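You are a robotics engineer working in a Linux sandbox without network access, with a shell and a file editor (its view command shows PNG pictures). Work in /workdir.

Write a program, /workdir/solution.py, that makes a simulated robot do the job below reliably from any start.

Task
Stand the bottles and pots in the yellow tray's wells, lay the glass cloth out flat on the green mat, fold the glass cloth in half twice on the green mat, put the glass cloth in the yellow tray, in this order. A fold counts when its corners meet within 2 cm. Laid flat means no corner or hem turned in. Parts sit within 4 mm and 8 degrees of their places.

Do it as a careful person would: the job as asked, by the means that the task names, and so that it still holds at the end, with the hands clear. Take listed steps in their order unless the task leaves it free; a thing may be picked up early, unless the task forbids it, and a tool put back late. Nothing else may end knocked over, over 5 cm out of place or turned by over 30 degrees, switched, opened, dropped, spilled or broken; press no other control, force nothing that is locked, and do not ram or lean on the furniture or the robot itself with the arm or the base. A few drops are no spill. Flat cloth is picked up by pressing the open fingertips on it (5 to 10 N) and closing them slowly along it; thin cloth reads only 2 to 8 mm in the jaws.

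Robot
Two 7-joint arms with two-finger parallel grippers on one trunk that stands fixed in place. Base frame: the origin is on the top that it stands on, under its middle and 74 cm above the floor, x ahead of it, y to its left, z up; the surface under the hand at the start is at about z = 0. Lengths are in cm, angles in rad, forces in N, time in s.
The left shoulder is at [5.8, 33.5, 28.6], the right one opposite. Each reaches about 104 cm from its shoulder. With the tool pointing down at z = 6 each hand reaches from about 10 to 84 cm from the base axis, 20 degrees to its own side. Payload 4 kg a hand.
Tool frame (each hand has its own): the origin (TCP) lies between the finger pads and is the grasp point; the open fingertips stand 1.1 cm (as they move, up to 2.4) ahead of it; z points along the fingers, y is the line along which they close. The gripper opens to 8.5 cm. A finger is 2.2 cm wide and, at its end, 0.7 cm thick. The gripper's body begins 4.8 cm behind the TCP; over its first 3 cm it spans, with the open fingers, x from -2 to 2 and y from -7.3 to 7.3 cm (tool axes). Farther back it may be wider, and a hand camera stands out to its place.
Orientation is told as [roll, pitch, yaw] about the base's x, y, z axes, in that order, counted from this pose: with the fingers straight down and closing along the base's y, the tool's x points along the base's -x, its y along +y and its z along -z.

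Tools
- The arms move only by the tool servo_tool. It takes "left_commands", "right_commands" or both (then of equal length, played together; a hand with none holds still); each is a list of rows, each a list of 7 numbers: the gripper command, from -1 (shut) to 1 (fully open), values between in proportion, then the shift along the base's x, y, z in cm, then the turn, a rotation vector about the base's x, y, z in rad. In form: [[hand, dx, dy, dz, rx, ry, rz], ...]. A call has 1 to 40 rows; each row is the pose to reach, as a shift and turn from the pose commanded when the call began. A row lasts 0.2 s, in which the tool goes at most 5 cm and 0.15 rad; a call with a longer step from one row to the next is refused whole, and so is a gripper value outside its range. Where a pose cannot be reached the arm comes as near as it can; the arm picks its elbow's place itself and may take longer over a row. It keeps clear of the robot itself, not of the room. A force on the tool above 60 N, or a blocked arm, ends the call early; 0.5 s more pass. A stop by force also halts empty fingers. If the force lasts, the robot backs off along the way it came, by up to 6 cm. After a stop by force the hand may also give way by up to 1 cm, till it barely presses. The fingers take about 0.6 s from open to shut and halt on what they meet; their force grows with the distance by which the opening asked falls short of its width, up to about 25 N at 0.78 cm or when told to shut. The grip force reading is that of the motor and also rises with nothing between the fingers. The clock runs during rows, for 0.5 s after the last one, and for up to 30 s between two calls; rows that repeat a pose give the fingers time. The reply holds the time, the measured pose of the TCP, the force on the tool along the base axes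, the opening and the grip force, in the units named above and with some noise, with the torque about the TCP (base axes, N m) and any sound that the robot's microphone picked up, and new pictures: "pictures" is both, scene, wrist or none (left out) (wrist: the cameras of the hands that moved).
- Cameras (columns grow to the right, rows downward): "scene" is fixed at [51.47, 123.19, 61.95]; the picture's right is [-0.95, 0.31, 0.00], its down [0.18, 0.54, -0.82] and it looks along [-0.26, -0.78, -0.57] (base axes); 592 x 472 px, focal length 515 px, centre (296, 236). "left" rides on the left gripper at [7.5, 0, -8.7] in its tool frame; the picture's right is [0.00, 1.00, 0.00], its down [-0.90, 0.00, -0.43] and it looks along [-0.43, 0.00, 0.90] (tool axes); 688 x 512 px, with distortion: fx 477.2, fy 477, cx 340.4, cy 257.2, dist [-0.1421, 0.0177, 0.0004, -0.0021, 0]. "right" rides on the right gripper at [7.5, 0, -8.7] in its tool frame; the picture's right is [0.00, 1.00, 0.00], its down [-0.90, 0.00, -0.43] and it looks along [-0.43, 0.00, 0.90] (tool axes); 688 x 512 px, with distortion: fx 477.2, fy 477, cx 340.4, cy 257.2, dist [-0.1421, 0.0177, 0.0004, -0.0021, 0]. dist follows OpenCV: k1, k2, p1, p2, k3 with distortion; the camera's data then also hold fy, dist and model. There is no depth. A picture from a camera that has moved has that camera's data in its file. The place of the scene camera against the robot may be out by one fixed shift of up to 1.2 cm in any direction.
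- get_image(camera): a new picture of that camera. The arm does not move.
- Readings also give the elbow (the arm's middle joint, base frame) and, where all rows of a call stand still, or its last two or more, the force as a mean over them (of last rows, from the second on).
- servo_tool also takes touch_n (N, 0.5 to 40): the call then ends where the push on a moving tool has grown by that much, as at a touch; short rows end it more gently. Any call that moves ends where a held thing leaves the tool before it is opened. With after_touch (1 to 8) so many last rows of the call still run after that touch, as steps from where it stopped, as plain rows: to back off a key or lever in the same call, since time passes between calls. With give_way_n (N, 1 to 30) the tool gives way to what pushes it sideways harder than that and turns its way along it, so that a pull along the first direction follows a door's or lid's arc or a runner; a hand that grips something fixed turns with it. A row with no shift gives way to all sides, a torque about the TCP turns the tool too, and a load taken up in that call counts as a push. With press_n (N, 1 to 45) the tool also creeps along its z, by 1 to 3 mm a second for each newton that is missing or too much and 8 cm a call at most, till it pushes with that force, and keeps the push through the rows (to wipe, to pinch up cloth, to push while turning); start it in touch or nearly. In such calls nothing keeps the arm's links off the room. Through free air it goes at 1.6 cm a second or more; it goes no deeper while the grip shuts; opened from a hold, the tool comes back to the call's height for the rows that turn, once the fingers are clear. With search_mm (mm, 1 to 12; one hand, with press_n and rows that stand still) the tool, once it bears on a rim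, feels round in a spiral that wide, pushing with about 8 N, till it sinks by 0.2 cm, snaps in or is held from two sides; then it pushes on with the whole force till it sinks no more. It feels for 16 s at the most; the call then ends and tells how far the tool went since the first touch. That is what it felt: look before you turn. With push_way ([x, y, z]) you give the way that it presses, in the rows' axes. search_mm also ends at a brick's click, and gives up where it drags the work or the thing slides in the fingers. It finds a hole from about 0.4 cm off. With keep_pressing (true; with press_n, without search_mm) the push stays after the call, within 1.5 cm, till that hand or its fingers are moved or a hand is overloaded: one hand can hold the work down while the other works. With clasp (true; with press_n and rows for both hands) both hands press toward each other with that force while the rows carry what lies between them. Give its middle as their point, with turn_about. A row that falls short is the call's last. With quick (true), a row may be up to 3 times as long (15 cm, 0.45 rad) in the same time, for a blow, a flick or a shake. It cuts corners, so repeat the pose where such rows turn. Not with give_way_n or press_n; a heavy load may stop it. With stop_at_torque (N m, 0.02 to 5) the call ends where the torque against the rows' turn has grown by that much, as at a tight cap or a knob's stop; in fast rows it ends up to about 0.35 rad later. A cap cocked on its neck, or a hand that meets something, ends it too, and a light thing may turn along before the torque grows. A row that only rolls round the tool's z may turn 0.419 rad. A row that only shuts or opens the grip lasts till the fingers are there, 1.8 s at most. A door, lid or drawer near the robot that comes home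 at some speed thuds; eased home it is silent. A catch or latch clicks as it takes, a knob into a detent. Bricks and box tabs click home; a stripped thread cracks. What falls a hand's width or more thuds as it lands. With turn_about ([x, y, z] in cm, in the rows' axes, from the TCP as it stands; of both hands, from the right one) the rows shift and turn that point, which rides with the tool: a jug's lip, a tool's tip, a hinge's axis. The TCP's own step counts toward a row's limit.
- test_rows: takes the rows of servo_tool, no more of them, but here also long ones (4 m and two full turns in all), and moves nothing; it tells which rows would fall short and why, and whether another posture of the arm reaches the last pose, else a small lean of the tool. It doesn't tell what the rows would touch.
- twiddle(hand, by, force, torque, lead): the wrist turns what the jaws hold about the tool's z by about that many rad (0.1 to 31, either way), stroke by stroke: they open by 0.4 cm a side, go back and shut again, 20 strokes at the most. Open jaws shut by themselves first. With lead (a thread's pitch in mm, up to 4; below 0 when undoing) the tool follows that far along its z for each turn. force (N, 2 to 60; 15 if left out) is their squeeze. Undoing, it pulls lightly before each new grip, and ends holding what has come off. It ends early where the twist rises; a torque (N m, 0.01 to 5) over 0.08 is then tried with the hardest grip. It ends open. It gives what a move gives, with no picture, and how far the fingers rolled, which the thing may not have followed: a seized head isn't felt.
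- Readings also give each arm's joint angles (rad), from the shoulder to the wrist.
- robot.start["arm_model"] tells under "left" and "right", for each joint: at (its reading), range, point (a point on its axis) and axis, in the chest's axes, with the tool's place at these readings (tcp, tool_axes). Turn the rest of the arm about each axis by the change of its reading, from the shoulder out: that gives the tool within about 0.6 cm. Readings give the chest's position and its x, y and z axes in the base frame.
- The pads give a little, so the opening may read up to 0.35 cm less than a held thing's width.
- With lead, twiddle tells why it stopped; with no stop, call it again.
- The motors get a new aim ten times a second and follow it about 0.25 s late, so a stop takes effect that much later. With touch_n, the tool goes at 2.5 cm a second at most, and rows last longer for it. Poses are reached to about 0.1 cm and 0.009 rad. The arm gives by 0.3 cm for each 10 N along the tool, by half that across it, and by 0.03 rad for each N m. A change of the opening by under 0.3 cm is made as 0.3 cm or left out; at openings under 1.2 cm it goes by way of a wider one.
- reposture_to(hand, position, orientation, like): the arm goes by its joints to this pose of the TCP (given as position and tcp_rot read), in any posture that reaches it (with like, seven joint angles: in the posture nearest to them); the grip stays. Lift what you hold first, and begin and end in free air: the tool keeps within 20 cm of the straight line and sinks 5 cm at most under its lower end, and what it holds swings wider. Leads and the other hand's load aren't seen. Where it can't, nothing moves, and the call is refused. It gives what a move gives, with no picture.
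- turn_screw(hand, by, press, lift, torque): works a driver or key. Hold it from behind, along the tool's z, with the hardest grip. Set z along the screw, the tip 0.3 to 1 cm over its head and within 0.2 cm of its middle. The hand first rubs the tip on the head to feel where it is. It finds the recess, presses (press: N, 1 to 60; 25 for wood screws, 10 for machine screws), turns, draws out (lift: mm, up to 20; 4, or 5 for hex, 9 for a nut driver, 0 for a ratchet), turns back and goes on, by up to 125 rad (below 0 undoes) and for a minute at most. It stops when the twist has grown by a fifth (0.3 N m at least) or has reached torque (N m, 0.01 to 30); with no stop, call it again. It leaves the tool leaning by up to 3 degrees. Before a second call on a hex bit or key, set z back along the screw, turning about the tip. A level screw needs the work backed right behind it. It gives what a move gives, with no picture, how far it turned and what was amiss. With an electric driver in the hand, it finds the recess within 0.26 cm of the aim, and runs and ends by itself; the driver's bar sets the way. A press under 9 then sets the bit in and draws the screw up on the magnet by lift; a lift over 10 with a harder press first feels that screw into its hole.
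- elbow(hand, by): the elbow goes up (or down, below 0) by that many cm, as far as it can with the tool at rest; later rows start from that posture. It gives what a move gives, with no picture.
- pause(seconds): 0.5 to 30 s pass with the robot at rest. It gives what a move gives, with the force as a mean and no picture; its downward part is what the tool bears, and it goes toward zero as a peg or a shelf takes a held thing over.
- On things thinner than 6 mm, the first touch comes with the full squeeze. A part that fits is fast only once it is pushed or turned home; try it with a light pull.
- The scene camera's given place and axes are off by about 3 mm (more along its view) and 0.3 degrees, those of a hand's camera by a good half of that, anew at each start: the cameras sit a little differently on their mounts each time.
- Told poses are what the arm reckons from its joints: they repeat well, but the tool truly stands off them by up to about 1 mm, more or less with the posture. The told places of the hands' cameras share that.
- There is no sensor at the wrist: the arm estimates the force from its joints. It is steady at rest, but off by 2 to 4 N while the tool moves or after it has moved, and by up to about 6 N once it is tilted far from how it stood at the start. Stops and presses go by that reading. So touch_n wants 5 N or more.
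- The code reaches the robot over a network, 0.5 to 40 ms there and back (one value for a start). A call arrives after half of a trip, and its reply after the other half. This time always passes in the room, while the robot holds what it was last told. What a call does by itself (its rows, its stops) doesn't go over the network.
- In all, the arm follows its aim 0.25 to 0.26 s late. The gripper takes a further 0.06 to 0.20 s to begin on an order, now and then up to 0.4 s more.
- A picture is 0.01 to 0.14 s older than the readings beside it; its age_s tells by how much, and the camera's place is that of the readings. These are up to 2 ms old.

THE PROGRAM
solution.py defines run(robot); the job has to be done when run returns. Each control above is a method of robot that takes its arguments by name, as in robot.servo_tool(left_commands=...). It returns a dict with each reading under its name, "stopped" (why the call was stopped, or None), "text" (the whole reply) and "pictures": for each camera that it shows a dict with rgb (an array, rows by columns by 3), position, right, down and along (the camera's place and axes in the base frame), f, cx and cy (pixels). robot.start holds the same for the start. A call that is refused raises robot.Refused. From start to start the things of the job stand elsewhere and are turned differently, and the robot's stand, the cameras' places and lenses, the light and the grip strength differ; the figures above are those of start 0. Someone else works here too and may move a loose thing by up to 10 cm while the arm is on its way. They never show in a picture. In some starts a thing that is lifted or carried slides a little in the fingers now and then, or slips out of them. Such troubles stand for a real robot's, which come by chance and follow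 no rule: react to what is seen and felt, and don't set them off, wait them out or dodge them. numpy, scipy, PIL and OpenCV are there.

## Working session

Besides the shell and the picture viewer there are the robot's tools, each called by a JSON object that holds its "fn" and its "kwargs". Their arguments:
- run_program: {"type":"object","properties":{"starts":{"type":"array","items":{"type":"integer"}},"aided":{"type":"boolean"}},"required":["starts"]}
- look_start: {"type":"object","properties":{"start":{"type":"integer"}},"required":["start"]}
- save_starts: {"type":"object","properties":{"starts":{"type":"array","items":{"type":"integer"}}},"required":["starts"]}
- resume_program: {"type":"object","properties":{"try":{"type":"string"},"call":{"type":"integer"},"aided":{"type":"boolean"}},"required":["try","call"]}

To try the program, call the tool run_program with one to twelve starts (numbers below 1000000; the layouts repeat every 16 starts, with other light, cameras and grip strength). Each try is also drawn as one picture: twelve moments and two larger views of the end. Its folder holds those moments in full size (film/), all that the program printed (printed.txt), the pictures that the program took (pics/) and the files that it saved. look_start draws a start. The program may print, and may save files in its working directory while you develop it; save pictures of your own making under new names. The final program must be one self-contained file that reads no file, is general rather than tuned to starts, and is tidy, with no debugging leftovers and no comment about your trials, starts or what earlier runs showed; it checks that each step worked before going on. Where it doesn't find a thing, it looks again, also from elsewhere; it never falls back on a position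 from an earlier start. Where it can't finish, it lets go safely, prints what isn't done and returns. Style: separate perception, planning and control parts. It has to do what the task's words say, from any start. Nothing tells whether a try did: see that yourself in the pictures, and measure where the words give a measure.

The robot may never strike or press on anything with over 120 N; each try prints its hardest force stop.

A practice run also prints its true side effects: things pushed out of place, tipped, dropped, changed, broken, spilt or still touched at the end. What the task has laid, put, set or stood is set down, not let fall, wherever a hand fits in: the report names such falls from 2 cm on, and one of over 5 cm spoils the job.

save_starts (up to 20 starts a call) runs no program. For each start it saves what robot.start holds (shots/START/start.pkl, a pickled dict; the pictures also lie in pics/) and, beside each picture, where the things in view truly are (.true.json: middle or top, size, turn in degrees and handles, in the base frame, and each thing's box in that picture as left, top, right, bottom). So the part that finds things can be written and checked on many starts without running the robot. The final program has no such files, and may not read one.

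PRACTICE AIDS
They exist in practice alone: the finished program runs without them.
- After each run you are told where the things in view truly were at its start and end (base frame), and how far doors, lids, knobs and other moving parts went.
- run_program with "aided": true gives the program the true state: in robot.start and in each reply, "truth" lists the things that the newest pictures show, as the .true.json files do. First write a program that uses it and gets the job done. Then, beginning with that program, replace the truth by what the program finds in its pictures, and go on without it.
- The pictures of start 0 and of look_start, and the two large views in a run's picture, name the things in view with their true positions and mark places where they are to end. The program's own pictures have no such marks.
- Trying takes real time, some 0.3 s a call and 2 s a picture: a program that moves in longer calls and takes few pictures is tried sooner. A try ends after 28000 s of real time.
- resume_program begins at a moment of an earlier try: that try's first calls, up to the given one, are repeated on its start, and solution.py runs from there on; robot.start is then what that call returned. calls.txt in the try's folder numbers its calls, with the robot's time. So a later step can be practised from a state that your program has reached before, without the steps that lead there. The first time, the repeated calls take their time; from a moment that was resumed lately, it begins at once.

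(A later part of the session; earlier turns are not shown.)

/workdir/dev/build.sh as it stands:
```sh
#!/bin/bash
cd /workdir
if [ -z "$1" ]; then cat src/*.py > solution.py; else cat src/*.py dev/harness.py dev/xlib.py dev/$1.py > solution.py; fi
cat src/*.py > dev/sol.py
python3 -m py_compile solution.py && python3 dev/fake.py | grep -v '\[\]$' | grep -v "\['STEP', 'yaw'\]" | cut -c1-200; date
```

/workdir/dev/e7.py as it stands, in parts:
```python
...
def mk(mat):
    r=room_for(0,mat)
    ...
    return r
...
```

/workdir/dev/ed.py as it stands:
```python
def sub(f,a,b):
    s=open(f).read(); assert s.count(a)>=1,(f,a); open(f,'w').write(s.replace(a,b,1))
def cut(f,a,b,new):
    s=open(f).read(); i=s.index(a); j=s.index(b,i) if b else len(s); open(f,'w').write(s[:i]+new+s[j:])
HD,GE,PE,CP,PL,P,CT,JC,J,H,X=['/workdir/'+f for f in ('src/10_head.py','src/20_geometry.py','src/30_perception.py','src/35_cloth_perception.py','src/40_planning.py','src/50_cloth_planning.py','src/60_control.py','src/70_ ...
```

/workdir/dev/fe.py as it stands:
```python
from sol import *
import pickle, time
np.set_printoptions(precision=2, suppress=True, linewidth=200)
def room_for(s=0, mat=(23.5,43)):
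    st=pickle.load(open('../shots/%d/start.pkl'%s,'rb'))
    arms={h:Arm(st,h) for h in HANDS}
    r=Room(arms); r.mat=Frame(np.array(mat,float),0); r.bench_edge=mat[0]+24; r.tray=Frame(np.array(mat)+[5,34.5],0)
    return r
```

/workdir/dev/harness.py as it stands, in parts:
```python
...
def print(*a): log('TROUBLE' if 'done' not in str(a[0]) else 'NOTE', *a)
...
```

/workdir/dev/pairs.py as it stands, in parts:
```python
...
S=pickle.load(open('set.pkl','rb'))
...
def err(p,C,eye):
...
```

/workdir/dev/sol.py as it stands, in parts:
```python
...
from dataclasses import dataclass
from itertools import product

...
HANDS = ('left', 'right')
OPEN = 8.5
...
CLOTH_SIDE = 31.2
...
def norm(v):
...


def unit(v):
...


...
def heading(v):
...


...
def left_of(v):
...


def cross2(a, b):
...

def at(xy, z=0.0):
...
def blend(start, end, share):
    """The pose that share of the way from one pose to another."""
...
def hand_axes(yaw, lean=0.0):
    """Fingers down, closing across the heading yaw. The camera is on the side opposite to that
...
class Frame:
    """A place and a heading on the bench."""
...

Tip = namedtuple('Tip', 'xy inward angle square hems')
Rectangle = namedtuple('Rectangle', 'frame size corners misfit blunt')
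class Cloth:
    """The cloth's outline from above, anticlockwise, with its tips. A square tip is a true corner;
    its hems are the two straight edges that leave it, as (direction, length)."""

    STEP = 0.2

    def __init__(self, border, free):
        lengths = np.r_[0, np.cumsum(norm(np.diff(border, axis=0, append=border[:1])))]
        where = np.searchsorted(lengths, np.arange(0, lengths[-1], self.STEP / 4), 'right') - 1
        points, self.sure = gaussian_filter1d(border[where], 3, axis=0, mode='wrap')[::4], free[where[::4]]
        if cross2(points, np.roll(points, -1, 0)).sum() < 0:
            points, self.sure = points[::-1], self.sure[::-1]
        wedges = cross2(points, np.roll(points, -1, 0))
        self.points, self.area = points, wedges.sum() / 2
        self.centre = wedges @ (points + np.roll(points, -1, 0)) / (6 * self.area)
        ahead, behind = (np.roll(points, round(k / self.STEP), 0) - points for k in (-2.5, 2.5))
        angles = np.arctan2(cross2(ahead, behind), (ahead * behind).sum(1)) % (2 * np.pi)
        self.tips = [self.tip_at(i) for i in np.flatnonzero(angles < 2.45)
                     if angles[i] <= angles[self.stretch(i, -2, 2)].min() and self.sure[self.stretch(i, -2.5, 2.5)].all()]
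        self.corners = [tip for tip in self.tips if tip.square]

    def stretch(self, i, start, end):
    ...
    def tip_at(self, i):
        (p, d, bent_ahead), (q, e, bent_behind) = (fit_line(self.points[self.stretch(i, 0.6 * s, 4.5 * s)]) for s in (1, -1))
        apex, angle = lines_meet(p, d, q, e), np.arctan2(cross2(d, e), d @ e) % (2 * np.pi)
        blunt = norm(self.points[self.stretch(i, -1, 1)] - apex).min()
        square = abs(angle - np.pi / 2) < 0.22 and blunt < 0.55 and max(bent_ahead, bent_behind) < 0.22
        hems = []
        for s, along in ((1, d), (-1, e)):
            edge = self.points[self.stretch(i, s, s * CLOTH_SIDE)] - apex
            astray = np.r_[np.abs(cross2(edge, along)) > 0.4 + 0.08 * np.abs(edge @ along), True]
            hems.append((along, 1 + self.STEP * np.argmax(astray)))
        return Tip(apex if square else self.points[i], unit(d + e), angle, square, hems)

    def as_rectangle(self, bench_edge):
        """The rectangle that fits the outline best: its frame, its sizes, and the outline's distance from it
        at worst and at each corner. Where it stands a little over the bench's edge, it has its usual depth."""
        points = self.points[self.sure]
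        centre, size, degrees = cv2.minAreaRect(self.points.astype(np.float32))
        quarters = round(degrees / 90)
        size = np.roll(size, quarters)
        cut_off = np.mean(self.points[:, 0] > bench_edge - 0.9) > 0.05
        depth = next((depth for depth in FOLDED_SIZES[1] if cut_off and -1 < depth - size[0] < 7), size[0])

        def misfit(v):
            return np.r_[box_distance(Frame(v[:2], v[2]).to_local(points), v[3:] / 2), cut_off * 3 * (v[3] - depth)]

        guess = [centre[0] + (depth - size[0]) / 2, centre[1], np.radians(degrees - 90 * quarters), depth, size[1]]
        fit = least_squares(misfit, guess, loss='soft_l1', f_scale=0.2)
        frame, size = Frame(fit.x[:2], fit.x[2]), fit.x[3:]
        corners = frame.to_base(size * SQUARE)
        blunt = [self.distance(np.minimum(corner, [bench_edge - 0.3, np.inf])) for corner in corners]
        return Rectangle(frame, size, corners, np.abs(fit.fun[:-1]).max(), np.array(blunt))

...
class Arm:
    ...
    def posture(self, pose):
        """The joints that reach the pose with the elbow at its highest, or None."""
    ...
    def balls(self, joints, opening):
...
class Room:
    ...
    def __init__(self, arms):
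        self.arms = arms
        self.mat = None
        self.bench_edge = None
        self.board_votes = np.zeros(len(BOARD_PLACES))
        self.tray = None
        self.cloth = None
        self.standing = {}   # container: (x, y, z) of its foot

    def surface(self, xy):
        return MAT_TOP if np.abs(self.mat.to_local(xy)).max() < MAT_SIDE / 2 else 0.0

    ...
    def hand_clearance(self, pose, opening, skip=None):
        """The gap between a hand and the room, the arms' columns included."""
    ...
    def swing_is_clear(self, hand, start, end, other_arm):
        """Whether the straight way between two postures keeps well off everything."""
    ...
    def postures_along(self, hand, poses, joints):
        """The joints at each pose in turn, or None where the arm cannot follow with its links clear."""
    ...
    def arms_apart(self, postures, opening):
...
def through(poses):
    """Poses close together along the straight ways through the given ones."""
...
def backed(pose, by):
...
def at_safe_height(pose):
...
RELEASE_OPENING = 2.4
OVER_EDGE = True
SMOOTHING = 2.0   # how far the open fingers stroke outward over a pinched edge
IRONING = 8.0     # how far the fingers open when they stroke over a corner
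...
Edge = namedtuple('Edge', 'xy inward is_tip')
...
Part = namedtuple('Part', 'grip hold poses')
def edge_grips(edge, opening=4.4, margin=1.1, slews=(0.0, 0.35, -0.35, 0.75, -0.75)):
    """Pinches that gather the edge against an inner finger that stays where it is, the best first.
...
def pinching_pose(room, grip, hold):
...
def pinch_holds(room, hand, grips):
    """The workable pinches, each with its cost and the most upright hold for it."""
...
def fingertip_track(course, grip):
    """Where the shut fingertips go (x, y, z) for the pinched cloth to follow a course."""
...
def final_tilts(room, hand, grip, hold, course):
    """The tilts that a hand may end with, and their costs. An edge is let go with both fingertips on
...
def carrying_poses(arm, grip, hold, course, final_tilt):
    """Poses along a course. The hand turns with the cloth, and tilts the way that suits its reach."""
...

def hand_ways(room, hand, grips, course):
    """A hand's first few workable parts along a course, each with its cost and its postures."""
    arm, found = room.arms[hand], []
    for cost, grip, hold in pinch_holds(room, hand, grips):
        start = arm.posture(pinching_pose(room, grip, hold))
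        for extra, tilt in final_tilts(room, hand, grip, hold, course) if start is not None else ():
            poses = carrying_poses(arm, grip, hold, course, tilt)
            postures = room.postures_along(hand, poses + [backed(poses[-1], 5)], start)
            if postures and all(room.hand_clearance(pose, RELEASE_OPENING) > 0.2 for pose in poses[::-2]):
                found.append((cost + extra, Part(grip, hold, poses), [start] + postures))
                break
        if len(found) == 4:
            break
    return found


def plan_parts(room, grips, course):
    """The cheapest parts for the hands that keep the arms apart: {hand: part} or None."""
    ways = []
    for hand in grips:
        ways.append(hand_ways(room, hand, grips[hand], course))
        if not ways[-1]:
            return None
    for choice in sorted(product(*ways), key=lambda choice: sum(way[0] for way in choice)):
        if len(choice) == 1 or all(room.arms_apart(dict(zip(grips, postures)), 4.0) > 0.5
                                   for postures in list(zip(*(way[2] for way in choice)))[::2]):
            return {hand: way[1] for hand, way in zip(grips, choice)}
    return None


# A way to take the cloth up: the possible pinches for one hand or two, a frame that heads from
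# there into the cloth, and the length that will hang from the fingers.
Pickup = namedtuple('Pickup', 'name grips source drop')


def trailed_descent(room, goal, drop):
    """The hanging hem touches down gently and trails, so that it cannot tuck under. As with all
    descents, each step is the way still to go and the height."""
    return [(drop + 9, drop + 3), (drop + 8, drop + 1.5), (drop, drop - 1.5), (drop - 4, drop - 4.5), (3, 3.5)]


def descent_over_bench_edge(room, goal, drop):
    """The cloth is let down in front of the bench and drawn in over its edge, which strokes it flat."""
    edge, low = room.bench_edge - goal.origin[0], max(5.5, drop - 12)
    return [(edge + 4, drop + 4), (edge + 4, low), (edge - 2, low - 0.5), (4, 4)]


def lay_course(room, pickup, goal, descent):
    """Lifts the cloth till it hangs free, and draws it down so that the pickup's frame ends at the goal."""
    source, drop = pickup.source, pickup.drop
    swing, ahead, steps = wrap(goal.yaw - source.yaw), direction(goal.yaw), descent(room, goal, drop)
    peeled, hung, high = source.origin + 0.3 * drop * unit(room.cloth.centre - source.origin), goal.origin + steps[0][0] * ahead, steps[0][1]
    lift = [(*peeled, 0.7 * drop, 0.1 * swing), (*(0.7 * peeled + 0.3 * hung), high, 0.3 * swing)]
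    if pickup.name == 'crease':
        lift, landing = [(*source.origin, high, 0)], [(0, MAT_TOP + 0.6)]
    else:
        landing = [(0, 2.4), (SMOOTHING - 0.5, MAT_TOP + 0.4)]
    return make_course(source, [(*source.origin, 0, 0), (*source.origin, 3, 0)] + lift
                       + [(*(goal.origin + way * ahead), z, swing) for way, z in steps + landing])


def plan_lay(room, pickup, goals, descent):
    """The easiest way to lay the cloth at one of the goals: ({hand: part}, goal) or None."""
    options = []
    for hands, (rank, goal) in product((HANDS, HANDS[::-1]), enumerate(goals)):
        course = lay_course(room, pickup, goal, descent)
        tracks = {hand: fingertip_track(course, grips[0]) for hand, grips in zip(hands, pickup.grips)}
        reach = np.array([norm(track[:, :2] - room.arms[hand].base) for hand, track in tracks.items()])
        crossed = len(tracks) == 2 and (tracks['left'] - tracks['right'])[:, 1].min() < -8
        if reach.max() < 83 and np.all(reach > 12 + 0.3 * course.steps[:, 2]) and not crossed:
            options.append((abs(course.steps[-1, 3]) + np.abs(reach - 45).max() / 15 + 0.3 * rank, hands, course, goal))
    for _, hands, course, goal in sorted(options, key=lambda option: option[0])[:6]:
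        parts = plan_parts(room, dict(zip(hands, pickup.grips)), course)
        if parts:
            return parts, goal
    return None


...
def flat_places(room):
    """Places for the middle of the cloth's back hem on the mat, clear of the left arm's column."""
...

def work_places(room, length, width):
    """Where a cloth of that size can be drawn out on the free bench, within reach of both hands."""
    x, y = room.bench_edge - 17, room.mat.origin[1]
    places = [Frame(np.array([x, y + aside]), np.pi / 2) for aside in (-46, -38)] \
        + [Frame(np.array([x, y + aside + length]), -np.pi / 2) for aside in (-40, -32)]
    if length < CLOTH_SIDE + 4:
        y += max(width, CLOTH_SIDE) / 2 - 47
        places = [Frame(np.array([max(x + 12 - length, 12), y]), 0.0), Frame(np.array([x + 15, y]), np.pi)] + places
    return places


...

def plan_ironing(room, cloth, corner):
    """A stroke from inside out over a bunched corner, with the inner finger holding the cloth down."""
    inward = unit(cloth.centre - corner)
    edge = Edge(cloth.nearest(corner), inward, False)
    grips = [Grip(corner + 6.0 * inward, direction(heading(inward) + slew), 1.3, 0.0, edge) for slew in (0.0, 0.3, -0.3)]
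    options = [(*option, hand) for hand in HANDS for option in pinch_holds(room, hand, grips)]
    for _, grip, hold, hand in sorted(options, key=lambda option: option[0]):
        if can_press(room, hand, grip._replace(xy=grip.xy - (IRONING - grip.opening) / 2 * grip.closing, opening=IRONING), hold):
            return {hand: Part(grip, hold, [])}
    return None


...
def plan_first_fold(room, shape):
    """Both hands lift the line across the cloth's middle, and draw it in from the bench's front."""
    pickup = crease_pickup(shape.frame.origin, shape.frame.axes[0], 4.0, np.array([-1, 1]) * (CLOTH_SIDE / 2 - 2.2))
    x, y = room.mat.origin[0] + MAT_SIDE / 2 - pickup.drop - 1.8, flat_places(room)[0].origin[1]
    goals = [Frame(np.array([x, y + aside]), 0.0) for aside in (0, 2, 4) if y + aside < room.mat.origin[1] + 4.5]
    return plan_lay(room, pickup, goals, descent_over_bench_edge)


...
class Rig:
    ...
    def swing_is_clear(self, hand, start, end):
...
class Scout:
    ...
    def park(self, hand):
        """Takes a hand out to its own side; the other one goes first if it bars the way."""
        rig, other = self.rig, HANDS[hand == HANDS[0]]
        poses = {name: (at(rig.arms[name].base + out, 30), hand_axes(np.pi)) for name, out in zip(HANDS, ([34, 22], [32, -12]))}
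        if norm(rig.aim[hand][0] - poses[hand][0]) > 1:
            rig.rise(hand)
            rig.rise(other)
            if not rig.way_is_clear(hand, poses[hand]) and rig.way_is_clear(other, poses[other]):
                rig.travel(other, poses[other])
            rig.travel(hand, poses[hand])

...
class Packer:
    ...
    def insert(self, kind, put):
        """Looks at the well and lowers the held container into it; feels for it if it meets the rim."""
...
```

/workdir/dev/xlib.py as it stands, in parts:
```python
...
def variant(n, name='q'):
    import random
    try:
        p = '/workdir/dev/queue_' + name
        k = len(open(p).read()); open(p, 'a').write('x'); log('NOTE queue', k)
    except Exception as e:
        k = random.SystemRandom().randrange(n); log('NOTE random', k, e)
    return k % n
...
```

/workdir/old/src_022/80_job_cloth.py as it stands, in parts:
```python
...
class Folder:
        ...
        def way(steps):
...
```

```bash
cd /workdir; cp -r src old/src_053; cat > /tmp/p.py <<'E'
import sys; sys.path.insert(0,'/workdir/dev')
from ed import *
sub(HD,"from itertools import product","from itertools import permutations, product")
# perception
sub(CP,"Tip = namedtuple('Tip', 'xy inward angle square hems')","Tip = namedtuple('Tip', 'xy inward angle square index')")
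sub(CP,'''with its tips. A square tip is a true corner;
    its hems are the two straight edges that leave it, as (direction, length)."""''','''with its tips. A square tip is a true corner."""''')
cut(CP,"        hems = []\n","    def as_rectangle",'''        return Tip(apex if square else self.points[i], unit(d + e), angle, square, i)

''')
sub(CP,"        self.corners = [tip for tip in self.tips if tip.square]\n","")
# planning
sub(P,"OVER_EDGE = True\n","")
sub(P,"postures = room.postures_along(hand, poses + [backed(poses[-1], 5)], start)",
      "postures = room.postures_along(hand, poses + through([backed(poses[-1], 5), at_safe_height(backed(poses[-1], 5))])[:5], start)")
cut(P,"def hand_ways","# A way to take the cloth up",'''def hand_ways(room, hand, grips, course):
    """A hand's first few workable parts along a course, each with its cost and its postures."""
    arm, found = room.arms[hand], []
    for cost, grip, hold in pinch_holds(room, hand, grips):
        start = arm.posture(pinching_pose(room, grip, hold))
        for extra, tilt in final_tilts(room, hand, grip, hold, course) if start is not None else ():
            poses = carrying_poses(arm, grip, hold, course, tilt)
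            clear = backed(poses[-1], 5)
            postures = room.postures_along(hand, poses + [blend(clear, at_safe_height(clear), share) for share in (0, 0.5, 1)], start)
            if postures and all(room.hand_clearance(pose, RELEASE_OPENING) > 0.2 for pose in poses[::-2]):
                found.append((cost + extra, Part(grip, hold, poses), [start] + postures))
                break
        if len(found) == 4:
            break
    return found


def hovering_pose(room, part):
    return backed(pinching_pose(room, part.grip, part.hold), 8)


def entry_order(room, poses):
    """The order in which the hands can swing in from their parking places to over their poses, or None."""
    postures = {hand: room.arms[hand].posture(at_safe_height(pose)) for hand, pose in poses.items()}
    if len(poses) == 1:
        return list(poses)
    for first, second in (HANDS, HANDS[::-1]):
        if room.swing_is_clear(second, room.parked[second], postures[second], room.arms[first].balls(postures[first], OPEN)):
            return first, second
    return None


def plan_parts(room, grips, course):
    """The cheapest parts for the hands that keep the arms apart: {hand: part} or None."""
    ways = []
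    for hand in grips:
        ways.append(hand_ways(room, hand, grips[hand], course))
        if not ways[-1]:
            return None
    for choice in sorted(product(*ways), key=lambda choice: sum(way[0] for way in choice)):
        parts, steps = {hand: way[1] for hand, way in zip(grips, choice)}, list(zip(*(way[2] for way in choice)))
        if all(room.arms_apart({**room.parked, **dict(zip(grips, postures))}, 4.0) > 2.5 for postures in steps[::2]) \\
                and entry_order(room, {hand: hovering_pose(room, part) for hand, part in parts.items()}):
            return parts
    return None


''')
cut(P,"# A way to take the cloth up","def lay_course",'''# A way to take the cloth up: the possible pinches for one hand or two, a frame that heads from
# there into the cloth, the length that will hang from the fingers, and how promising it is.
Pickup = namedtuple('Pickup', 'name grips source drop rating', defaults=[0.0])


def descent(room, goal, drop):
    """The steps of a lay, each as the way still to go and the height. Toward the robot, the cloth is let
    down in front of the bench and drawn in over its edge, which strokes it flat. Any other way, the
    hanging hem touches down gently and trails, so that it cannot tuck under."""
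    if goal.yaw == 0:
        edge, low = room.bench_edge - goal.origin[0], max(5.5, drop - 12)
        return [(edge + 4, drop + 4), (edge + 4, low), (edge - 2, low - 0.5), (4, 4)]
    return [(drop + 4.5, drop + 3), (drop + 4, drop + 1), (drop - 1, drop - 2), (drop - 5, drop - 5.5), (3, 3.5)]


''')
sub(P,"def lay_course(room, pickup, goal, descent):","def lay_course(room, pickup, goal):")
sub(P,"def plan_lay(room, pickup, goals, descent):","def plan_lay(room, pickup, goals):")
sub(P,"lay_course(room, pickup, goal, descent)","lay_course(room, pickup, goal)")
sub(P,"return plan_lay(room, pickup, goals, descent_over_bench_edge)","return plan_lay(room, pickup, goals)")
cut(P,"def work_places","def plan_ironing",'''def work_places(room, pickup):
    """Places on the free bench beside the mat, where both hands get at all sides of the cloth."""
    front, y = room.bench_edge - 2, room.mat.origin[1] - 36
    if pickup.name == 'tip':
        places = [(front - 17, y + 25, -1), (front - 17, y - 17, 1), (front - 12, y + 25, -1), (front - 12, y - 17, 1)]
    else:
        places = [(max(front - CLOTH_SIDE, 13), y, 0), (front, y, 2), (front, y - 2.5, 2), (front - 15, y + 15, -1), (front - 15, y - 15, 1)]
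    return [Frame(np.array(xy), quarters * np.pi / 2) for *xy, quarters in places]


def tip_edge(tip):
    return Edge(tip.xy, tip.inward, True)


def corner_likeness(tip):
    return 1.5 * tip.square - 3 * max(0.0, tip.angle - 1.7)


def pair_pickup(cloth, first, last):
    """The two ends of a stretch of the outline, rated by how much it looks like a whole hem."""
    stretch = cloth.points[cloth.stretch(first, 0, (last - first) % len(cloth.points) * cloth.STEP)]
    length, along = norm(stretch[-1] - stretch[0]), unit(stretch[-1] - stretch[0])
    astray = cross2(along, stretch - stretch[0])
    rating = 0.25 * astray.min() - 0.6 * astray.max() - 0.3 * max(0.0, CLOTH_SIDE - 2 - length) - 8 * max(0.0, length - CLOTH_SIDE - 0.8)
    tips = [next((tip for tip in cloth.tips if tip.index == index), None) for index in (first, last)]
    rating += sum(2 + corner_likeness(tip) if tip else -4 for tip in tips)
    edges = [tip_edge(tip) if tip else Edge(xy, unit(left_of(along) + aside * along), False)
             for tip, xy, aside in zip(tips, stretch[[0, -1]], (0.6, -0.6))]
    corners = sum(tip.square for tip in tips if tip)
    whole = all(tips) and length > CLOTH_SIDE - 2.5 and corners + (cloth.area > 0.77 * CLOTH_SIDE ** 2) >= 2
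    source = Frame((edges[0].xy + edges[1].xy) / 2, heading(left_of(unit(edges[1].xy - edges[0].xy))))
    drop = np.hypot(CLOTH_SIDE, CLOTH_SIDE - length) - 2.5
    return Pickup('hem' if whole else 'pair', [edge_grips(edge) for edge in edges], source, drop, rating)


def pair_pickups(cloth):
    """Pairs of places that may be the ends of a hem: two tips, or a tip and a place a hem's length along its flank."""
    pairs = [(first.index, last.index) for first, last in permutations(cloth.tips, 2)]
    for tip, side in product(cloth.tips, (1, -1)):
        flank = cloth.stretch(tip.index, 0, 1.3 * side * CLOTH_SIDE)
        end = flank[np.argmax(norm(cloth.points[flank] - tip.xy) > CLOTH_SIDE - 1.7)]
        if cloth.sure[end] and all(norm(other.xy - cloth.points[end]) > 3 for other in cloth.tips):
            pairs.append((tip.index, end)[::side])
    return [pair_pickup(cloth, first, last) for first, last in pairs
            if (last - first) % len(cloth.points) * cloth.STEP < 1.3 * CLOTH_SIDE and norm(cloth.points[last] - cloth.points[first]) > 20]


def tip_pickups(cloth):
    """Single tips. Drawn out by one, a heap becomes a kite with a true corner at its far end."""
    return [Pickup('tip', [edge_grips(tip_edge(tip))], Frame(tip.xy, heading(tip.inward)), np.sqrt(2) * CLOTH_SIDE - 4,
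                   0.5 * corner_likeness(tip) + 0.05 * norm(tip.xy - cloth.centre) - 3.0) for tip in cloth.tips]


def places_of(pickup):
    return np.array([grips[0].edge.xy for grips in pickup.grips])


def plan_spreading(room, tried):
    """The most promising pickup with a lay for it, or None. A whole hem goes on the mat if it can.
    What was tried lately, as places of pinches, counts for less."""
    def promise(option):
        (pickup, _, bonus), places = option, places_of(option[0])
        return pickup.rating + bonus - 2 * sum(len(old) == len(places) and cdist(old, places).min(0).max() < 3 for old in tried)

    pickups = pair_pickups(room.cloth) + tip_pickups(room.cloth)
    options = [(pickup, work_places(room, pickup), 0.0) for pickup in pickups] \\
        + [(pickup, flat_places(room), 2.5 + 0.3 * np.cos(pickup.source.yaw)) for pickup in pickups
           if pickup.name == 'hem' and abs(pickup.source.yaw) < 2.2]
    for pickup, goals, _ in sorted(options, key=promise, reverse=True)[:14]:
        plan = plan_lay(room, pickup, goals)
        if plan:
            return pickup, plan
    return None


''')
sub(PL,"        self.standing = {}   # container: (x, y, z) of its foot\n","""        self.standing = {}   # container: (x, y, z) of its foot
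        self.parking = {hand: (at(arms[hand].base + out, 30), hand_axes(np.pi)) for hand, out in zip(HANDS, ([34, 22], [32, -12]))}
        self.parked = {hand: arms[hand].posture(pose) for hand, pose in self.parking.items()}
""")
sub(JC,'''        rig, other = self.rig, HANDS[hand == HANDS[0]]
        poses = {name: (at(rig.arms[name].base + out, 30), hand_axes(np.pi)) for name, out in zip(HANDS, ([34, 22], [32, -12]))}
''','''        rig, other, poses = self.rig, HANDS[hand == HANDS[0]], self.room.parking
''')
E
python3 /tmp/p.py; dev/build.sh; cat > dev/ev_sp.py <<'E'
from e7 import *
import sol,sys,collections
from pairs import err,S
keys=[k for k in S if k[0].startswith(sys.argv[1])][int(sys.argv[2])::int(sys.argv[3])]
_pl=sol.plan_lay; calls=[]
def pl(room,pickup,goals):
    r=_pl(room,pickup,goals); calls.append((pickup,goals,r)); return r
sol.plan_lay=pl
for k in keys:
    e=S[k]; r=mk(e['mat'][0]); r.bench_edge=e['edge']; r.cloth=c=Cloth(*e['border']); calls.clear(); t=time.time(); p=plan_spreading(r,[])
    def d(pk,g): 
        pl_=places_of(pk); return '%s%s(%.1f %s h%.1f)'%(pk.name,'M' if len(g)==6 else '',pk.rating,' '.join('%.0f,%.0f'%tuple(x) for x in pl_),pk.source.yaw)
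    out='%s/%s:%d m%.0f A%.0f '%(k[0][:3],k[0].split('start')[1],k[1],e['mat'][0][1],c.area)+' '.join('x'+d(pk,g) for pk,g,_ in calls[:-1][:3])
    if p:
        pl_=places_of(p[0]); out+=' => '+d(*calls[-1][:2])+' ->%.0f'%(p[1][1].yaw/np.pi*2)
        if len(pl_)==2: out+=' e%.0f'%err(dict(a=pl_[0],b=pl_[1]),e['C'],e['eye'])[0]
    print(out,'n%d %.0fs'%(len(calls),time.time()-t),flush=True)
E
cd dev; (python3 ev_sp.py 039 0 6 > /tmp/a.txt &  python3 ev_sp.py 039 3 6 > /tmp/b.txt; wait); cat /tmp/a.txt /tmp/b.txt
```

```text
undefined: ['far_pickups', 'hem_pickups']
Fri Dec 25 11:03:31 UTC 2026
039/0:28 m43 A266 xpair(-1.1 22,9 41,-3 h1.0) xpair(-1.6 22,9 37,-4 h0.8) xpair(-1.8 43,2 22,9 h-1.9) => tip(-2.4 22,9 h-0.0) ->-1 n6 28s
039/0:41 m43 A634  => pair(4.9 12,6 42,6 h1.6) ->1 e15 n1 1s
039/0:57 m43 A344 xpair(-0.3 28,10 16,30 h-2.6) => tip(-2.0 16,30 h-0.9) ->-1 n2 1s
039/1:43 m37 A897 xhemM(6.6 44,46 13,53 h-1.8) => hem(6.7 34,17 44,46 h2.8) ->1 e1 n2 6s
039/1:58 m37 A508  => hemM(6.9 27,52 27,20 h-0.0) ->0 e32 n1 1s
039/10:24 m38 A236 xpair(2.4 19,6 37,-10 h0.8) xpair(2.2 18,-0 37,-10 h1.1) xpair(2.1 37,-10 19,6 h-2.3) => tip(-1.6 37,-10 h2.4) ->1 n4 10s
039/10:38 m38 A529  => hemM(5.4 9,-2 40,-8 h1.4) ->0 e7 n1 3s
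039/10:54 m38 A396  => pair(2.3 36,13 24,37 h-2.7) ->1 e4 n1 1s
039/11:33 m43 A723  => hem(6.8 28,16 38,45 h2.8) ->1 e0 n1 1s
039/11:50 m43 A478 xpair(1.9 37,10 17,28 h-2.3) => pair(0.1 18,-9 37,10 h2.3) ->1 e4 n2 2s
039/2:27 m43 A321  => tip(-2.8 23,13 h-1.3) ->-1 n1 1s
039/2:42 m43 A503  => hemM(6.9 27,55 27,23 h-0.0) ->0 e30 n1 2s
039/2:61 m43 A452  => tip(-1.8 29,42 h-1.4) ->-1 n1 1s
039/3:34 m43 A318  => pair(2.6 25,25 39,-3 h0.5) ->0 e14 n1 1s
039/3:46 m43 A516 xpair(5.2 40,35 17,22 h-1.0) xpair(3.6 17,22 32,-2 h0.6) xpair(2.5 17,22 34,0 h0.7) => pair(-1.2 35,6 40,35 h3.0) ->1 e15 n5 10s
039/4:25 m43 A409  => tip(-1.6 26,15 h-0.6) ->-1 n1 1s
039/4:39 m43 A495 xpair(2.6 42,22 18,37 h-2.1) => pair(1.0 32,-2 42,22 h2.8) ->1 e5 n2 1s
039/4:51 m43 A495 xpair(2.6 42,22 18,37 h-2.1) => pair(1.0 32,-2 42,22 h2.8) ->1 e5 n2 1s
039/5:32 m38 A775  => hemM(3.8 28,38 9,16 h-0.7) ->0 e0 n1 2s
039/5:47 m38 A676  => tip(-2.2 31,37 h-1.6) ->-1 n1 1s
039/6:24 m43 A331 xpair(-1.2 27,16 38,-5 h0.5) => tip(-2.3 27,16 h-0.7) ->-1 n2 3s
039/6:38 m43 A359 xpair(4.3 33,43 19,24 h-0.6) xpair(3.2 19,24 45,21 h1.5) => pair(3.0 45,21 33,43 h-2.6) ->1 e1 n3 5s
039/6:54 m43 A484  => pair(1.1 14,-2 45,-5 h1.5) ->1 e12 n1 1s
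039/7:36 m43 A953  => hemM(6.7 12,-2 42,-5 h1.5) ->0 e1 n1 4s
039/7:53 m43 A506  => hemM(6.9 27,55 27,23 h-0.0) ->0 e31 n1 1s
039/8:27 m33 A256 xpair(0.9 43,-15 24,-1 h-2.2) xpair(0.4 24,-1 43,-15 h1.0) xpair(-0.5 23,-5 43,-15 h1.1) => tip(-1.7 43,-15 h2.5) ->1 n6 27s
039/8:43 m33 A968  => hem(6.7 42,17 43,48 h3.1) ->1 e1 n1 1s
039/8:62 m33 A373  => pair(2.4 42,-4 26,18 h-2.5) ->-1 e3 n1 1s
039/9:32 m43 A395 xpair(2.9 30,38 13,21 h-0.8) xpair(1.4 13,21 42,19 h1.5) xpair(-1.2 42,19 30,38 h-2.6) => tip(-1.7 30,38 h-1.5) ->-1 n5 7s
039/9:52 m43 A240 xpair(0.6 40,84 25,69 h-0.8) xpair(0.3 25,69 40,84 h2.4) xpair(-1.6 25,82 39,68 h0.8) => tip(-1.7 40,84 h-2.3) ->1 n4 1s
039/0:36 m43 A557 xpair(1.8 20,20 17,-1 h-0.1) => pair(1.5 17,-1 45,-3 h1.5) ->1 e18 n2 4s
039/0:49 m43 A464 xpair(1.6 32,5 23,32 h-2.8) => pair(-1.9 15,28 18,-4 h0.1) ->0 e16 n2 1s
039/1:35 m37 A249 xpair(1.3 25,0 44,-8 h1.2) xpair(0.1 44,-8 30,10 h-2.5) xpair(-0.0 25,5 44,-8 h1.0) => tip(-1.6 44,-8 h2.4) ->1 n6 28s
039/1:51 m37 A989  => hemM(6.7 11,50 14,20 h0.1) ->0 e1 n1 1s
039/1:69 m37 A385  => hemM(6.0 15,17 19,-13 h0.1) ->0 e20 n1 2s
039/10:32 m38 A505  => hem(5.9 18,-17 33,9 h2.6) ->1 e1 n1 1s
039/10:47 m38 A478 xhemM(5.9 12,25 28,-0 h0.6) xhem(5.9 12,25 28,-0 h0.6) => pair(-1.2 42,22 12,25 h-1.7) ->0 e25 n3 4s
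039/11:25 m43 A245 xpair(0.2 38,-8 24,11 h-2.5) xpair(-0.0 24,11 38,-8 h0.7) xpair(-0.3 21,5 38,-8 h0.9) => tip(-1.6 38,-8 h2.0) ->1 n4 11s
039/11:41 m43 A377 xpair(-0.1 38,7 33,39 h-3.0) => tip(-1.9 29,44 h-1.4) ->-1 n2 1s
039/11:58 m43 A301  => pair(1.7 14,25 21,-5 h0.2) ->0 e11 n1 1s
039/2:34 m43 A675  => hemM(6.5 14,-3 45,-2 h1.6) ->0 e1 n1 2s
039/2:54 m43 A312  => pair(4.2 13,1 44,-3 h1.4) ->1 e11 n1 1s
039/3:26 m43 A291 xpair(0.6 24,5 46,-5 h1.1) xpair(0.4 46,-5 27,9 h-2.2) xpair(0.2 46,-5 24,5 h-2.0) => tip(-1.7 46,-5 h2.5) ->1 n6 25s
039/3:42 m43 A276  => pair(1.8 17,-1 43,-6 h1.4) ->1 e11 n1 1s
039/3:55 m43 A964 xhemM(6.6 13,21 44,22 h1.6) => hemM(4.9 14,51 13,21 h-0.0) ->0 e0 n2 1s
039/4:33 m43 A364  => pair(0.8 39,8 13,1 h-1.3) ->-1 e2 n1 1s
039/4:45 m43 A495 xpair(2.6 42,22 18,37 h-2.1) => pair(1.1 32,-2 42,22 h2.8) ->1 e5 n2 1s
039/5:24 m38 A279 xpair(1.6 21,3 40,-8 h1.0) xpair(1.4 22,8 40,-8 h0.9) xpair(-0.0 40,-8 22,8 h-2.3) => tip(-1.6 40,-8 h2.2) ->1 n5 14s
039/5:41 m38 A738  => hem(6.8 41,7 16,26 h-2.2) ->-1 e1 n1 1s
039/5:54 m38 A655 xpair(4.3 31,17 10,1 h-0.9) => tip(-1.3 13,-10 h0.9) ->1 n2 2s
039/6:31 m43 A317 xpair(1.7 20,28 16,1 h-0.2) xpair(1.0 16,1 25,27 h2.8) xpair(-1.3 25,27 12,11 h-0.7) => tip(-1.5 16,1 h0.8) ->1 n4 10s
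039/6:45 m43 A359 xpair(4.8 18,23 45,16 h1.3) xpair(1.5 45,16 32,40 h-2.7) xpair(0.8 32,40 18,23 h-0.7) => tip(-1.6 18,23 h0.4) ->-1 n6 8s
039/7:27 m43 A262  => pair(1.8 42,-11 30,14 h-2.7) ->1 e2 n1 3s
039/7:45 m43 A961  => hemM(6.8 17,29 14,-2 h-0.1) ->0 e1 n1 1s
039/7:65 m43 A322 xpair(-0.8 16,-3 41,-9 h1.3) => tip(-2.1 16,-3 h0.2) ->-1 n2 4s
039/8:34 m33 A430 xpair(0.4 43,27 23,12 h-0.9) => pair(-1.0 35,-1 43,27 h2.8) ->1 e18 n2 4s
039/8:51 m33 A982  => hemM(6.8 14,50 12,19 h-0.1) ->0 e1 n1 1s
039/9:24 m43 A222 xpair(-1.4 23,6 40,-6 h0.9) xpair(-2.2 40,-6 26,10 h-2.5) xpair(-2.5 26,10 40,-6 h0.7) => tip(-2.7 24,0 h0.6) ->1 n5 20s
039/9:40 m43 A994  => hemM(6.8 12,53 13,22 h0.0) ->0 e0 n1 1s
039/9:58 m43 A421 xpair(1.1 22,16 39,2 h0.9) => pair(0.8 29,41 22,16 h-0.3) ->0 e1 n2 3s
```

```bash
cd /workdir/dev; cat > why.py <<'E'
from e7 import *
import sol,sys
from pairs import S
def why(room,pickup,goals):
    for hands,goal in product((HANDS,HANDS[::-1]),goals):
        course=lay_course(room,pickup,goal)
        tracks={hand:fingertip_track(course,g[0]) for hand,g in zip(hands,pickup.grips)}
        reach=np.array([norm(t[:,:2]-room.arms[h].base) for h,t in tracks.items()])
        crossed=len(tracks)==2 and (tracks['left']-tracks['right'])[:,1].min()<-8
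        if crossed: continue
        s='   %s %s h%.0f: '%(hands[0][0],goal.origin,goal.yaw/np.pi*2)
        m=(reach-12-0.3*course.steps[:,2])
        if reach.max()>83: print(s,'far');continue
        if m.min()<0: s+='near(%.1f) '%m.min()
        grips=dict(zip(hands,pickup.grips)); ways=[hand_ways(room,h,grips[h],course) for h in grips]
        s+=str([(h[0],len(list(pinch_holds(room,h,grips[h]))),len(w)) for h,w in zip(grips,ways)])
        best=[]
        for ch in product(*ways):
            steps=list(zip(*(w[2] for w in ch))); g=[room.arms_apart({**room.parked,**dict(zip(grips,p))},4.0) for p in steps[::2]]
            best.append((round(min(g),1),int(np.argmin(g))*2,len(steps),bool(entry_order(room,{h:hovering_pose(room,w[1]) for h,w in zip(grips,ch)}))))
        print(s,sorted(best)[::-1][:3])
if __name__=='__main__':
  for a in sys.argv[1:]:
    st,v=a.split(':'); e=S['039_start'+st,int(v)]; r=mk(e['mat'][0]); r.bench_edge=e['edge']; r.cloth=c=Cloth(*e['border'])
    pk=max(pair_pickups(c),key=lambda p:p.rating); print(a,pk.name,places_of(pk).ravel(),'%.1f'%pk.source.yaw,'drop %.0f'%pk.drop); why(r,pk,work_places(r,pk))
E
python3 why.py 0:28 10:24 3:46 4:39 6:38 9:32 8:43 5:54 6:45 0:49 10:47 11:33
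```

```text
0:28 pair [22.21  9.43 41.06 -2.73] 1.0 drop 30
   l [14.4   6.94] h0: [('l', 9, 4), ('r', 9, 4)] [(np.float64(-0.5), 28, 37, True), (np.float64(-1.0), 28, 37, True), (np.float64(-1.2), 28, 37, True)]
   l [30.6  21.94] h-1: [('l', 9, 4), ('r', 9, 4)] [(np.float64(-1.9), 38, 39, True), (np.float64(-2.0), 20, 39, True), (np.float64(-2.4), 4, 39, True)]
   l [30.6  -8.06] h1: near(-3.4) [('l', 9, 4), ('r', 9, 4)] [(np.float64(-3.3), 22, 33, True), (np.float64(-4.0), 22, 33, True), (np.float64(-4.3), 22, 33, True)]
   r [45.6   6.94] h2: near(-1.3) [('r', 9, 4), ('l', 10, 4)] [(np.float64(-2.2), 6, 38, True), (np.float64(-2.3), 6, 38, True), (np.float64(-2.5), 6, 38, True)]
   r [45.6   4.44] h2: [('r', 9, 4), ('l', 10, 4)] [(np.float64(-2.2), 6, 38, True), (np.float64(-2.3), 6, 38, True), (np.float64(-2.5), 6, 38, True)]
   r [30.6  -8.06] h1: [('r', 9, 4), ('l', 10, 4)] [(np.float64(-1.9), 2, 33, True), (np.float64(-1.9), 2, 33, False), (np.float64(-2.4), 26, 33, False)]
10:24 pair [ 18.62   6.22  36.93 -10.41] 0.8 drop 29
   l [13.    1.74] h0: [('l', 9, 4), ('r', 8, 4)] [(np.float64(-2.4), 26, 35, True), (np.float64(-2.6), 26, 35, True), (np.float64(-2.8), 26, 35, True)]
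   l [25.49 16.74] h-1: near(-1.7) [('l', 9, 4), ('r', 8, 4)] [(np.float64(-0.5), 26, 38, True), (np.float64(-0.5), 24, 38, True), (np.float64(-0.6), 24, 38, True)]
   l [ 25.49 -13.26] h1: near(-6.2) [('l', 9, 4), ('r', 8, 4)] [(np.float64(-0.2), 20, 32, True), (np.float64(-1.2), 14, 32, True), (np.float64(-1.8), 20, 32, True)]
3:46 pair [39.69 34.98 16.62 21.66] -1.0 drop 29
   l [14.6   6.91] h0: [('l', 9, 3), ('r', 8, 4)] [(np.float64(1.7), 28, 37, True), (np.float64(0.9), 28, 37, True), (np.float64(0.9), 28, 37, True)]
   l [30.8  21.91] h-1: [('l', 9, 4), ('r', 8, 4)] [(np.float64(0.9), 20, 35, True), (np.float64(0.7), 22, 35, True), (np.float64(0.5), 34, 35, True)]
   l [30.8  -8.09] h1: near(-4.1) [('l', 9, 2), ('r', 8, 4)] [(np.float64(-1.2), 26, 38, True), (np.float64(-1.7), 26, 38, True), (np.float64(-1.8), 24, 38, True)]
4:39 pair [41.72 22.03 18.07 37.09] -2.1 drop 29
   r [45.82  7.11] h2: near(-6.7) [('r', 9, 4), ('l', 5, 4)] [(np.float64(5.2), 20, 33, True), (np.float64(3.5), 22, 33, True), (np.float64(3.4), 22, 33, True)]
   r [45.82  4.61] h2: near(-5.8) [('r', 9, 4), ('l', 5, 4)] [(np.float64(4.7), 22, 34, True), (np.float64(3.0), 22, 34, True), (np.float64(3.0), 22, 34, True)]
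   r [30.82 22.11] h-1: near(-0.5) [('r', 9, 4), ('l', 5, 2)] [(np.float64(-0.1), 28, 35, True), (np.float64(-1.4), 28, 35, True), (np.float64(-2.9), 32, 35, True)]
   r [30.82 -7.89] h1: near(-2.0) [('r', 9, 4), ('l', 5, 4)] [(np.float64(3.0), 30, 38, True), (np.float64(2.7), 30, 38, True), (np.float64(2.7), 20, 38, True)]
6:38 pair [32.61 43.04 18.89 23.81] -0.6 drop 30
   l [14.29  6.82] h0: [('l', 8, 3), ('r', 9, 4)] [(np.float64(-1.2), 28, 37, True), (np.float64(-1.2), 28, 37, True), (np.float64(-1.4), 28, 37, True)]
   l [30.49 21.82] h-1: [('l', 8, 4), ('r', 9, 4)] [(np.float64(-0.5), 26, 37, True), (np.float64(-0.7), 18, 37, True), (np.float64(-1.6), 24, 37, True)]
   l [30.49 -8.18] h1: near(-3.3) [('l', 8, 2), ('r', 9, 4)] [(np.float64(-3.4), 26, 36, True), (np.float64(-3.5), 26, 36, True), (np.float64(-3.5), 24, 36, True)]
9:32 pair [30.24 38.33 13.24 21.31] -0.8 drop 30
   l [14.45  6.93] h0: [('l', 8, 3), ('r', 9, 4)] [(np.float64(1.2), 30, 38, True), (np.float64(0.8), 0, 38, True), (np.float64(0.3), 30, 38, True)]
   l [30.65 21.93] h-1: [('l', 8, 4), ('r', 9, 4)] [(np.float64(-0.1), 22, 37, True), (np.float64(-0.2), 18, 37, True), (np.float64(-0.8), 18, 37, True)]
   l [30.65 -8.07] h1: near(-5.1) [('l', 8, 2), ('r', 9, 4)] [(np.float64(-1.7), 26, 37, True), (np.float64(-2.9), 22, 37, True), (np.float64(-3.0), 26, 37, True)]
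8:43 hem [42.14 17.05 42.97 48.1 ] 3.1 drop 29
   r [45.41 -3.03] h2: near(-7.0) [('r', 8, 4), ('l', 10, 4)] [(np.float64(5.7), 26, 38, True), (np.float64(5.3), 26, 38, True), (np.float64(4.4), 26, 38, True)]
   r [45.41 -5.53] h2: near(-6.4) [('r', 8, 4), ('l', 10, 4)] [(np.float64(5.8), 26, 38, True), (np.float64(5.5), 26, 38, True), (np.float64(5.0), 26, 38, True)]
   r [30.41 11.97] h-1: near(-2.0) [('r', 8, 4), ('l', 10, 4)] [(np.float64(6.1), 34, 41, True), (np.float64(5.7), 34, 41, True), (np.float64(4.9), 34, 41, True)]
   r [ 30.41 -18.03] h1: [('r', 8, 4), ('l', 10, 4)] [(np.float64(4.2), 26, 35, True), (np.float64(4.0), 26, 35, True), (np.float64(3.5), 28, 35, True)]
5:54 pair [30.98 16.75  9.73  1.07] -0.9 drop 29
   l [14.09  2.2 ] h0: [('l', 8, 4), ('r', 9, 4)] [(np.float64(0.3), 28, 37, True), (np.float64(0.2), 30, 37, True), (np.float64(0.2), 28, 37, True)]
   l [30.29 17.2 ] h-1: near(-2.5) [('l', 8, 4), ('r', 9, 4)] [(np.float64(3.7), 20, 33, True), (np.float64(3.4), 20, 33, True), (np.float64(3.3), 20, 33, True)]
   l [ 30.29 -12.8 ] h1: near(-4.6) [('l', 8, 4), ('r', 9, 4)] [(np.float64(0.9), 24, 38, True), (np.float64(-0.3), 24, 38, True), (np.float64(-0.5), 20, 38, True)]
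6:45 pair [17.74 23.   44.68 16.02] 1.3 drop 29
   l [14.29  6.82] h0: near(-0.9) [('l', 5, 2), ('r', 9, 4)] [(np.float64(-3.4), 2, 38, True), (np.float64(-3.4), 2, 38, True), (np.float64(-3.5), 32, 38, True)]
   l [30.49 21.82] h-1: [('l', 5, 1), ('r', 9, 4)] [(np.float64(-1.1), 0, 41, True), (np.float64(-1.5), 26, 41, False), (np.float64(-2.0), 0, 41, False)]
   l [30.49 -8.18] h1: near(-6.1) [('l', 5, 4), ('r', 9, 4)] [(np.float64(-1.2), 2, 29, True), (np.float64(-1.5), 2, 29, True), (np.float64(-1.5), 2, 29, False)]
   r [45.49  6.82] h2: near(-4.8) [('r', 9, 4), ('l', 10, 4)] [(np.float64(0.5), 0, 36, True), (np.float64(0.5), 0, 36, True), (np.float64(0.5), 0, 36, False)]
   r [45.49  4.32] h2: near(-3.0) [('r', 9, 4), ('l', 10, 4)] [(np.float64(0.5), 0, 36, True), (np.float64(0.5), 0, 36, True), (np.float64(0.5), 0, 36, False)]
   r [30.49 -8.18] h1: [('r', 9, 4), ('l', 10, 4)] [(np.float64(0.5), 0, 29, True), (np.float64(0.5), 0, 29, False), (np.float64(0.4), 0, 29, True)]
0:49 pair [32.16  4.83 22.54 31.9 ] -2.8 drop 29
   r [45.6   6.94] h2: near(-5.9) [('r', 8, 4), ('l', 5, 4)] [(np.float64(5.6), 6, 31, True), (np.float64(4.2), 4, 31, True), (np.float64(4.1), 4, 31, True)]
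   r [45.6   4.44] h2: near(-5.2) [('r', 8, 4), ('l', 5, 4)] [(np.float64(5.6), 6, 32, True), (np.float64(4.2), 4, 32, True), (np.float64(4.1), 4, 32, True)]
   r [30.6  21.94] h-1: near(-2.1) [('r', 8, 4), ('l', 5, 2)] [(np.float64(1.9), 28, 34, True), (np.float64(-1.5), 32, 34, True), (np.float64(-2.1), 26, 34, True)]
   r [30.6  -8.06] h1: near(-2.9) [('r', 8, 4), ('l', 5, 4)] [(np.float64(3.1), 18, 36, True), (np.float64(2.8), 4, 36, True), (np.float64(2.6), 4, 36, True)]
10:47 hem [12.24 25.32 28.42 -0.09] 0.6 drop 29
   l [13.    1.74] h0: [('l', 3, 2), ('r', 10, 4)] [(np.float64(0.3), 26, 34, True), (np.float64(-1.4), 28, 34, True), (np.float64(-1.6), 26, 34, True)]
   l [25.49 16.74] h-1: near(-5.9) [('l', 3, 2), ('r', 10, 4)] [(np.float64(2.4), 2, 37, True), (np.float64(0.2), 18, 37, True), (np.float64(-0.5), 22, 37, True)]
   l [ 25.49 -13.26] h1: near(-5.0) [('l', 3, 3), ('r', 10, 4)] [(np.float64(2.6), 18, 32, True), (np.float64(2.2), 4, 32, True), (np.float64(1.7), 14, 32, True)]
11:33 hem [28.17 15.78 37.73 45.26] 2.8 drop 29
   r [45.29  6.85] h2: near(-12.4) [('r', 9, 4), ('l', 10, 4)] [(np.float64(6.8), 6, 35, True), (np.float64(6.2), 6, 35, True), (np.float64(6.2), 6, 35, True)]
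   r [45.29  4.35] h2: near(-11.6) [('r', 9, 4), ('l', 10, 4)] [(np.float64(6.1), 22, 35, True), (np.float64(5.8), 22, 35, True), (np.float64(5.6), 22, 35, True)]
   r [30.29 21.85] h-1: near(-7.4) [('r', 9, 4), ('l', 10, 2)] [(np.float64(-1.1), 36, 39, True), (np.float64(-1.6), 36, 39, True), (np.float64(-1.9), 36, 39, True)]
   r [30.29 -8.15] h1: [('r', 9, 4), ('l', 10, 4)] [(np.float64(3.3), 6, 34, True), (np.float64(3.3), 6, 34, True), (np.float64(2.9), 26, 34, True)]
```

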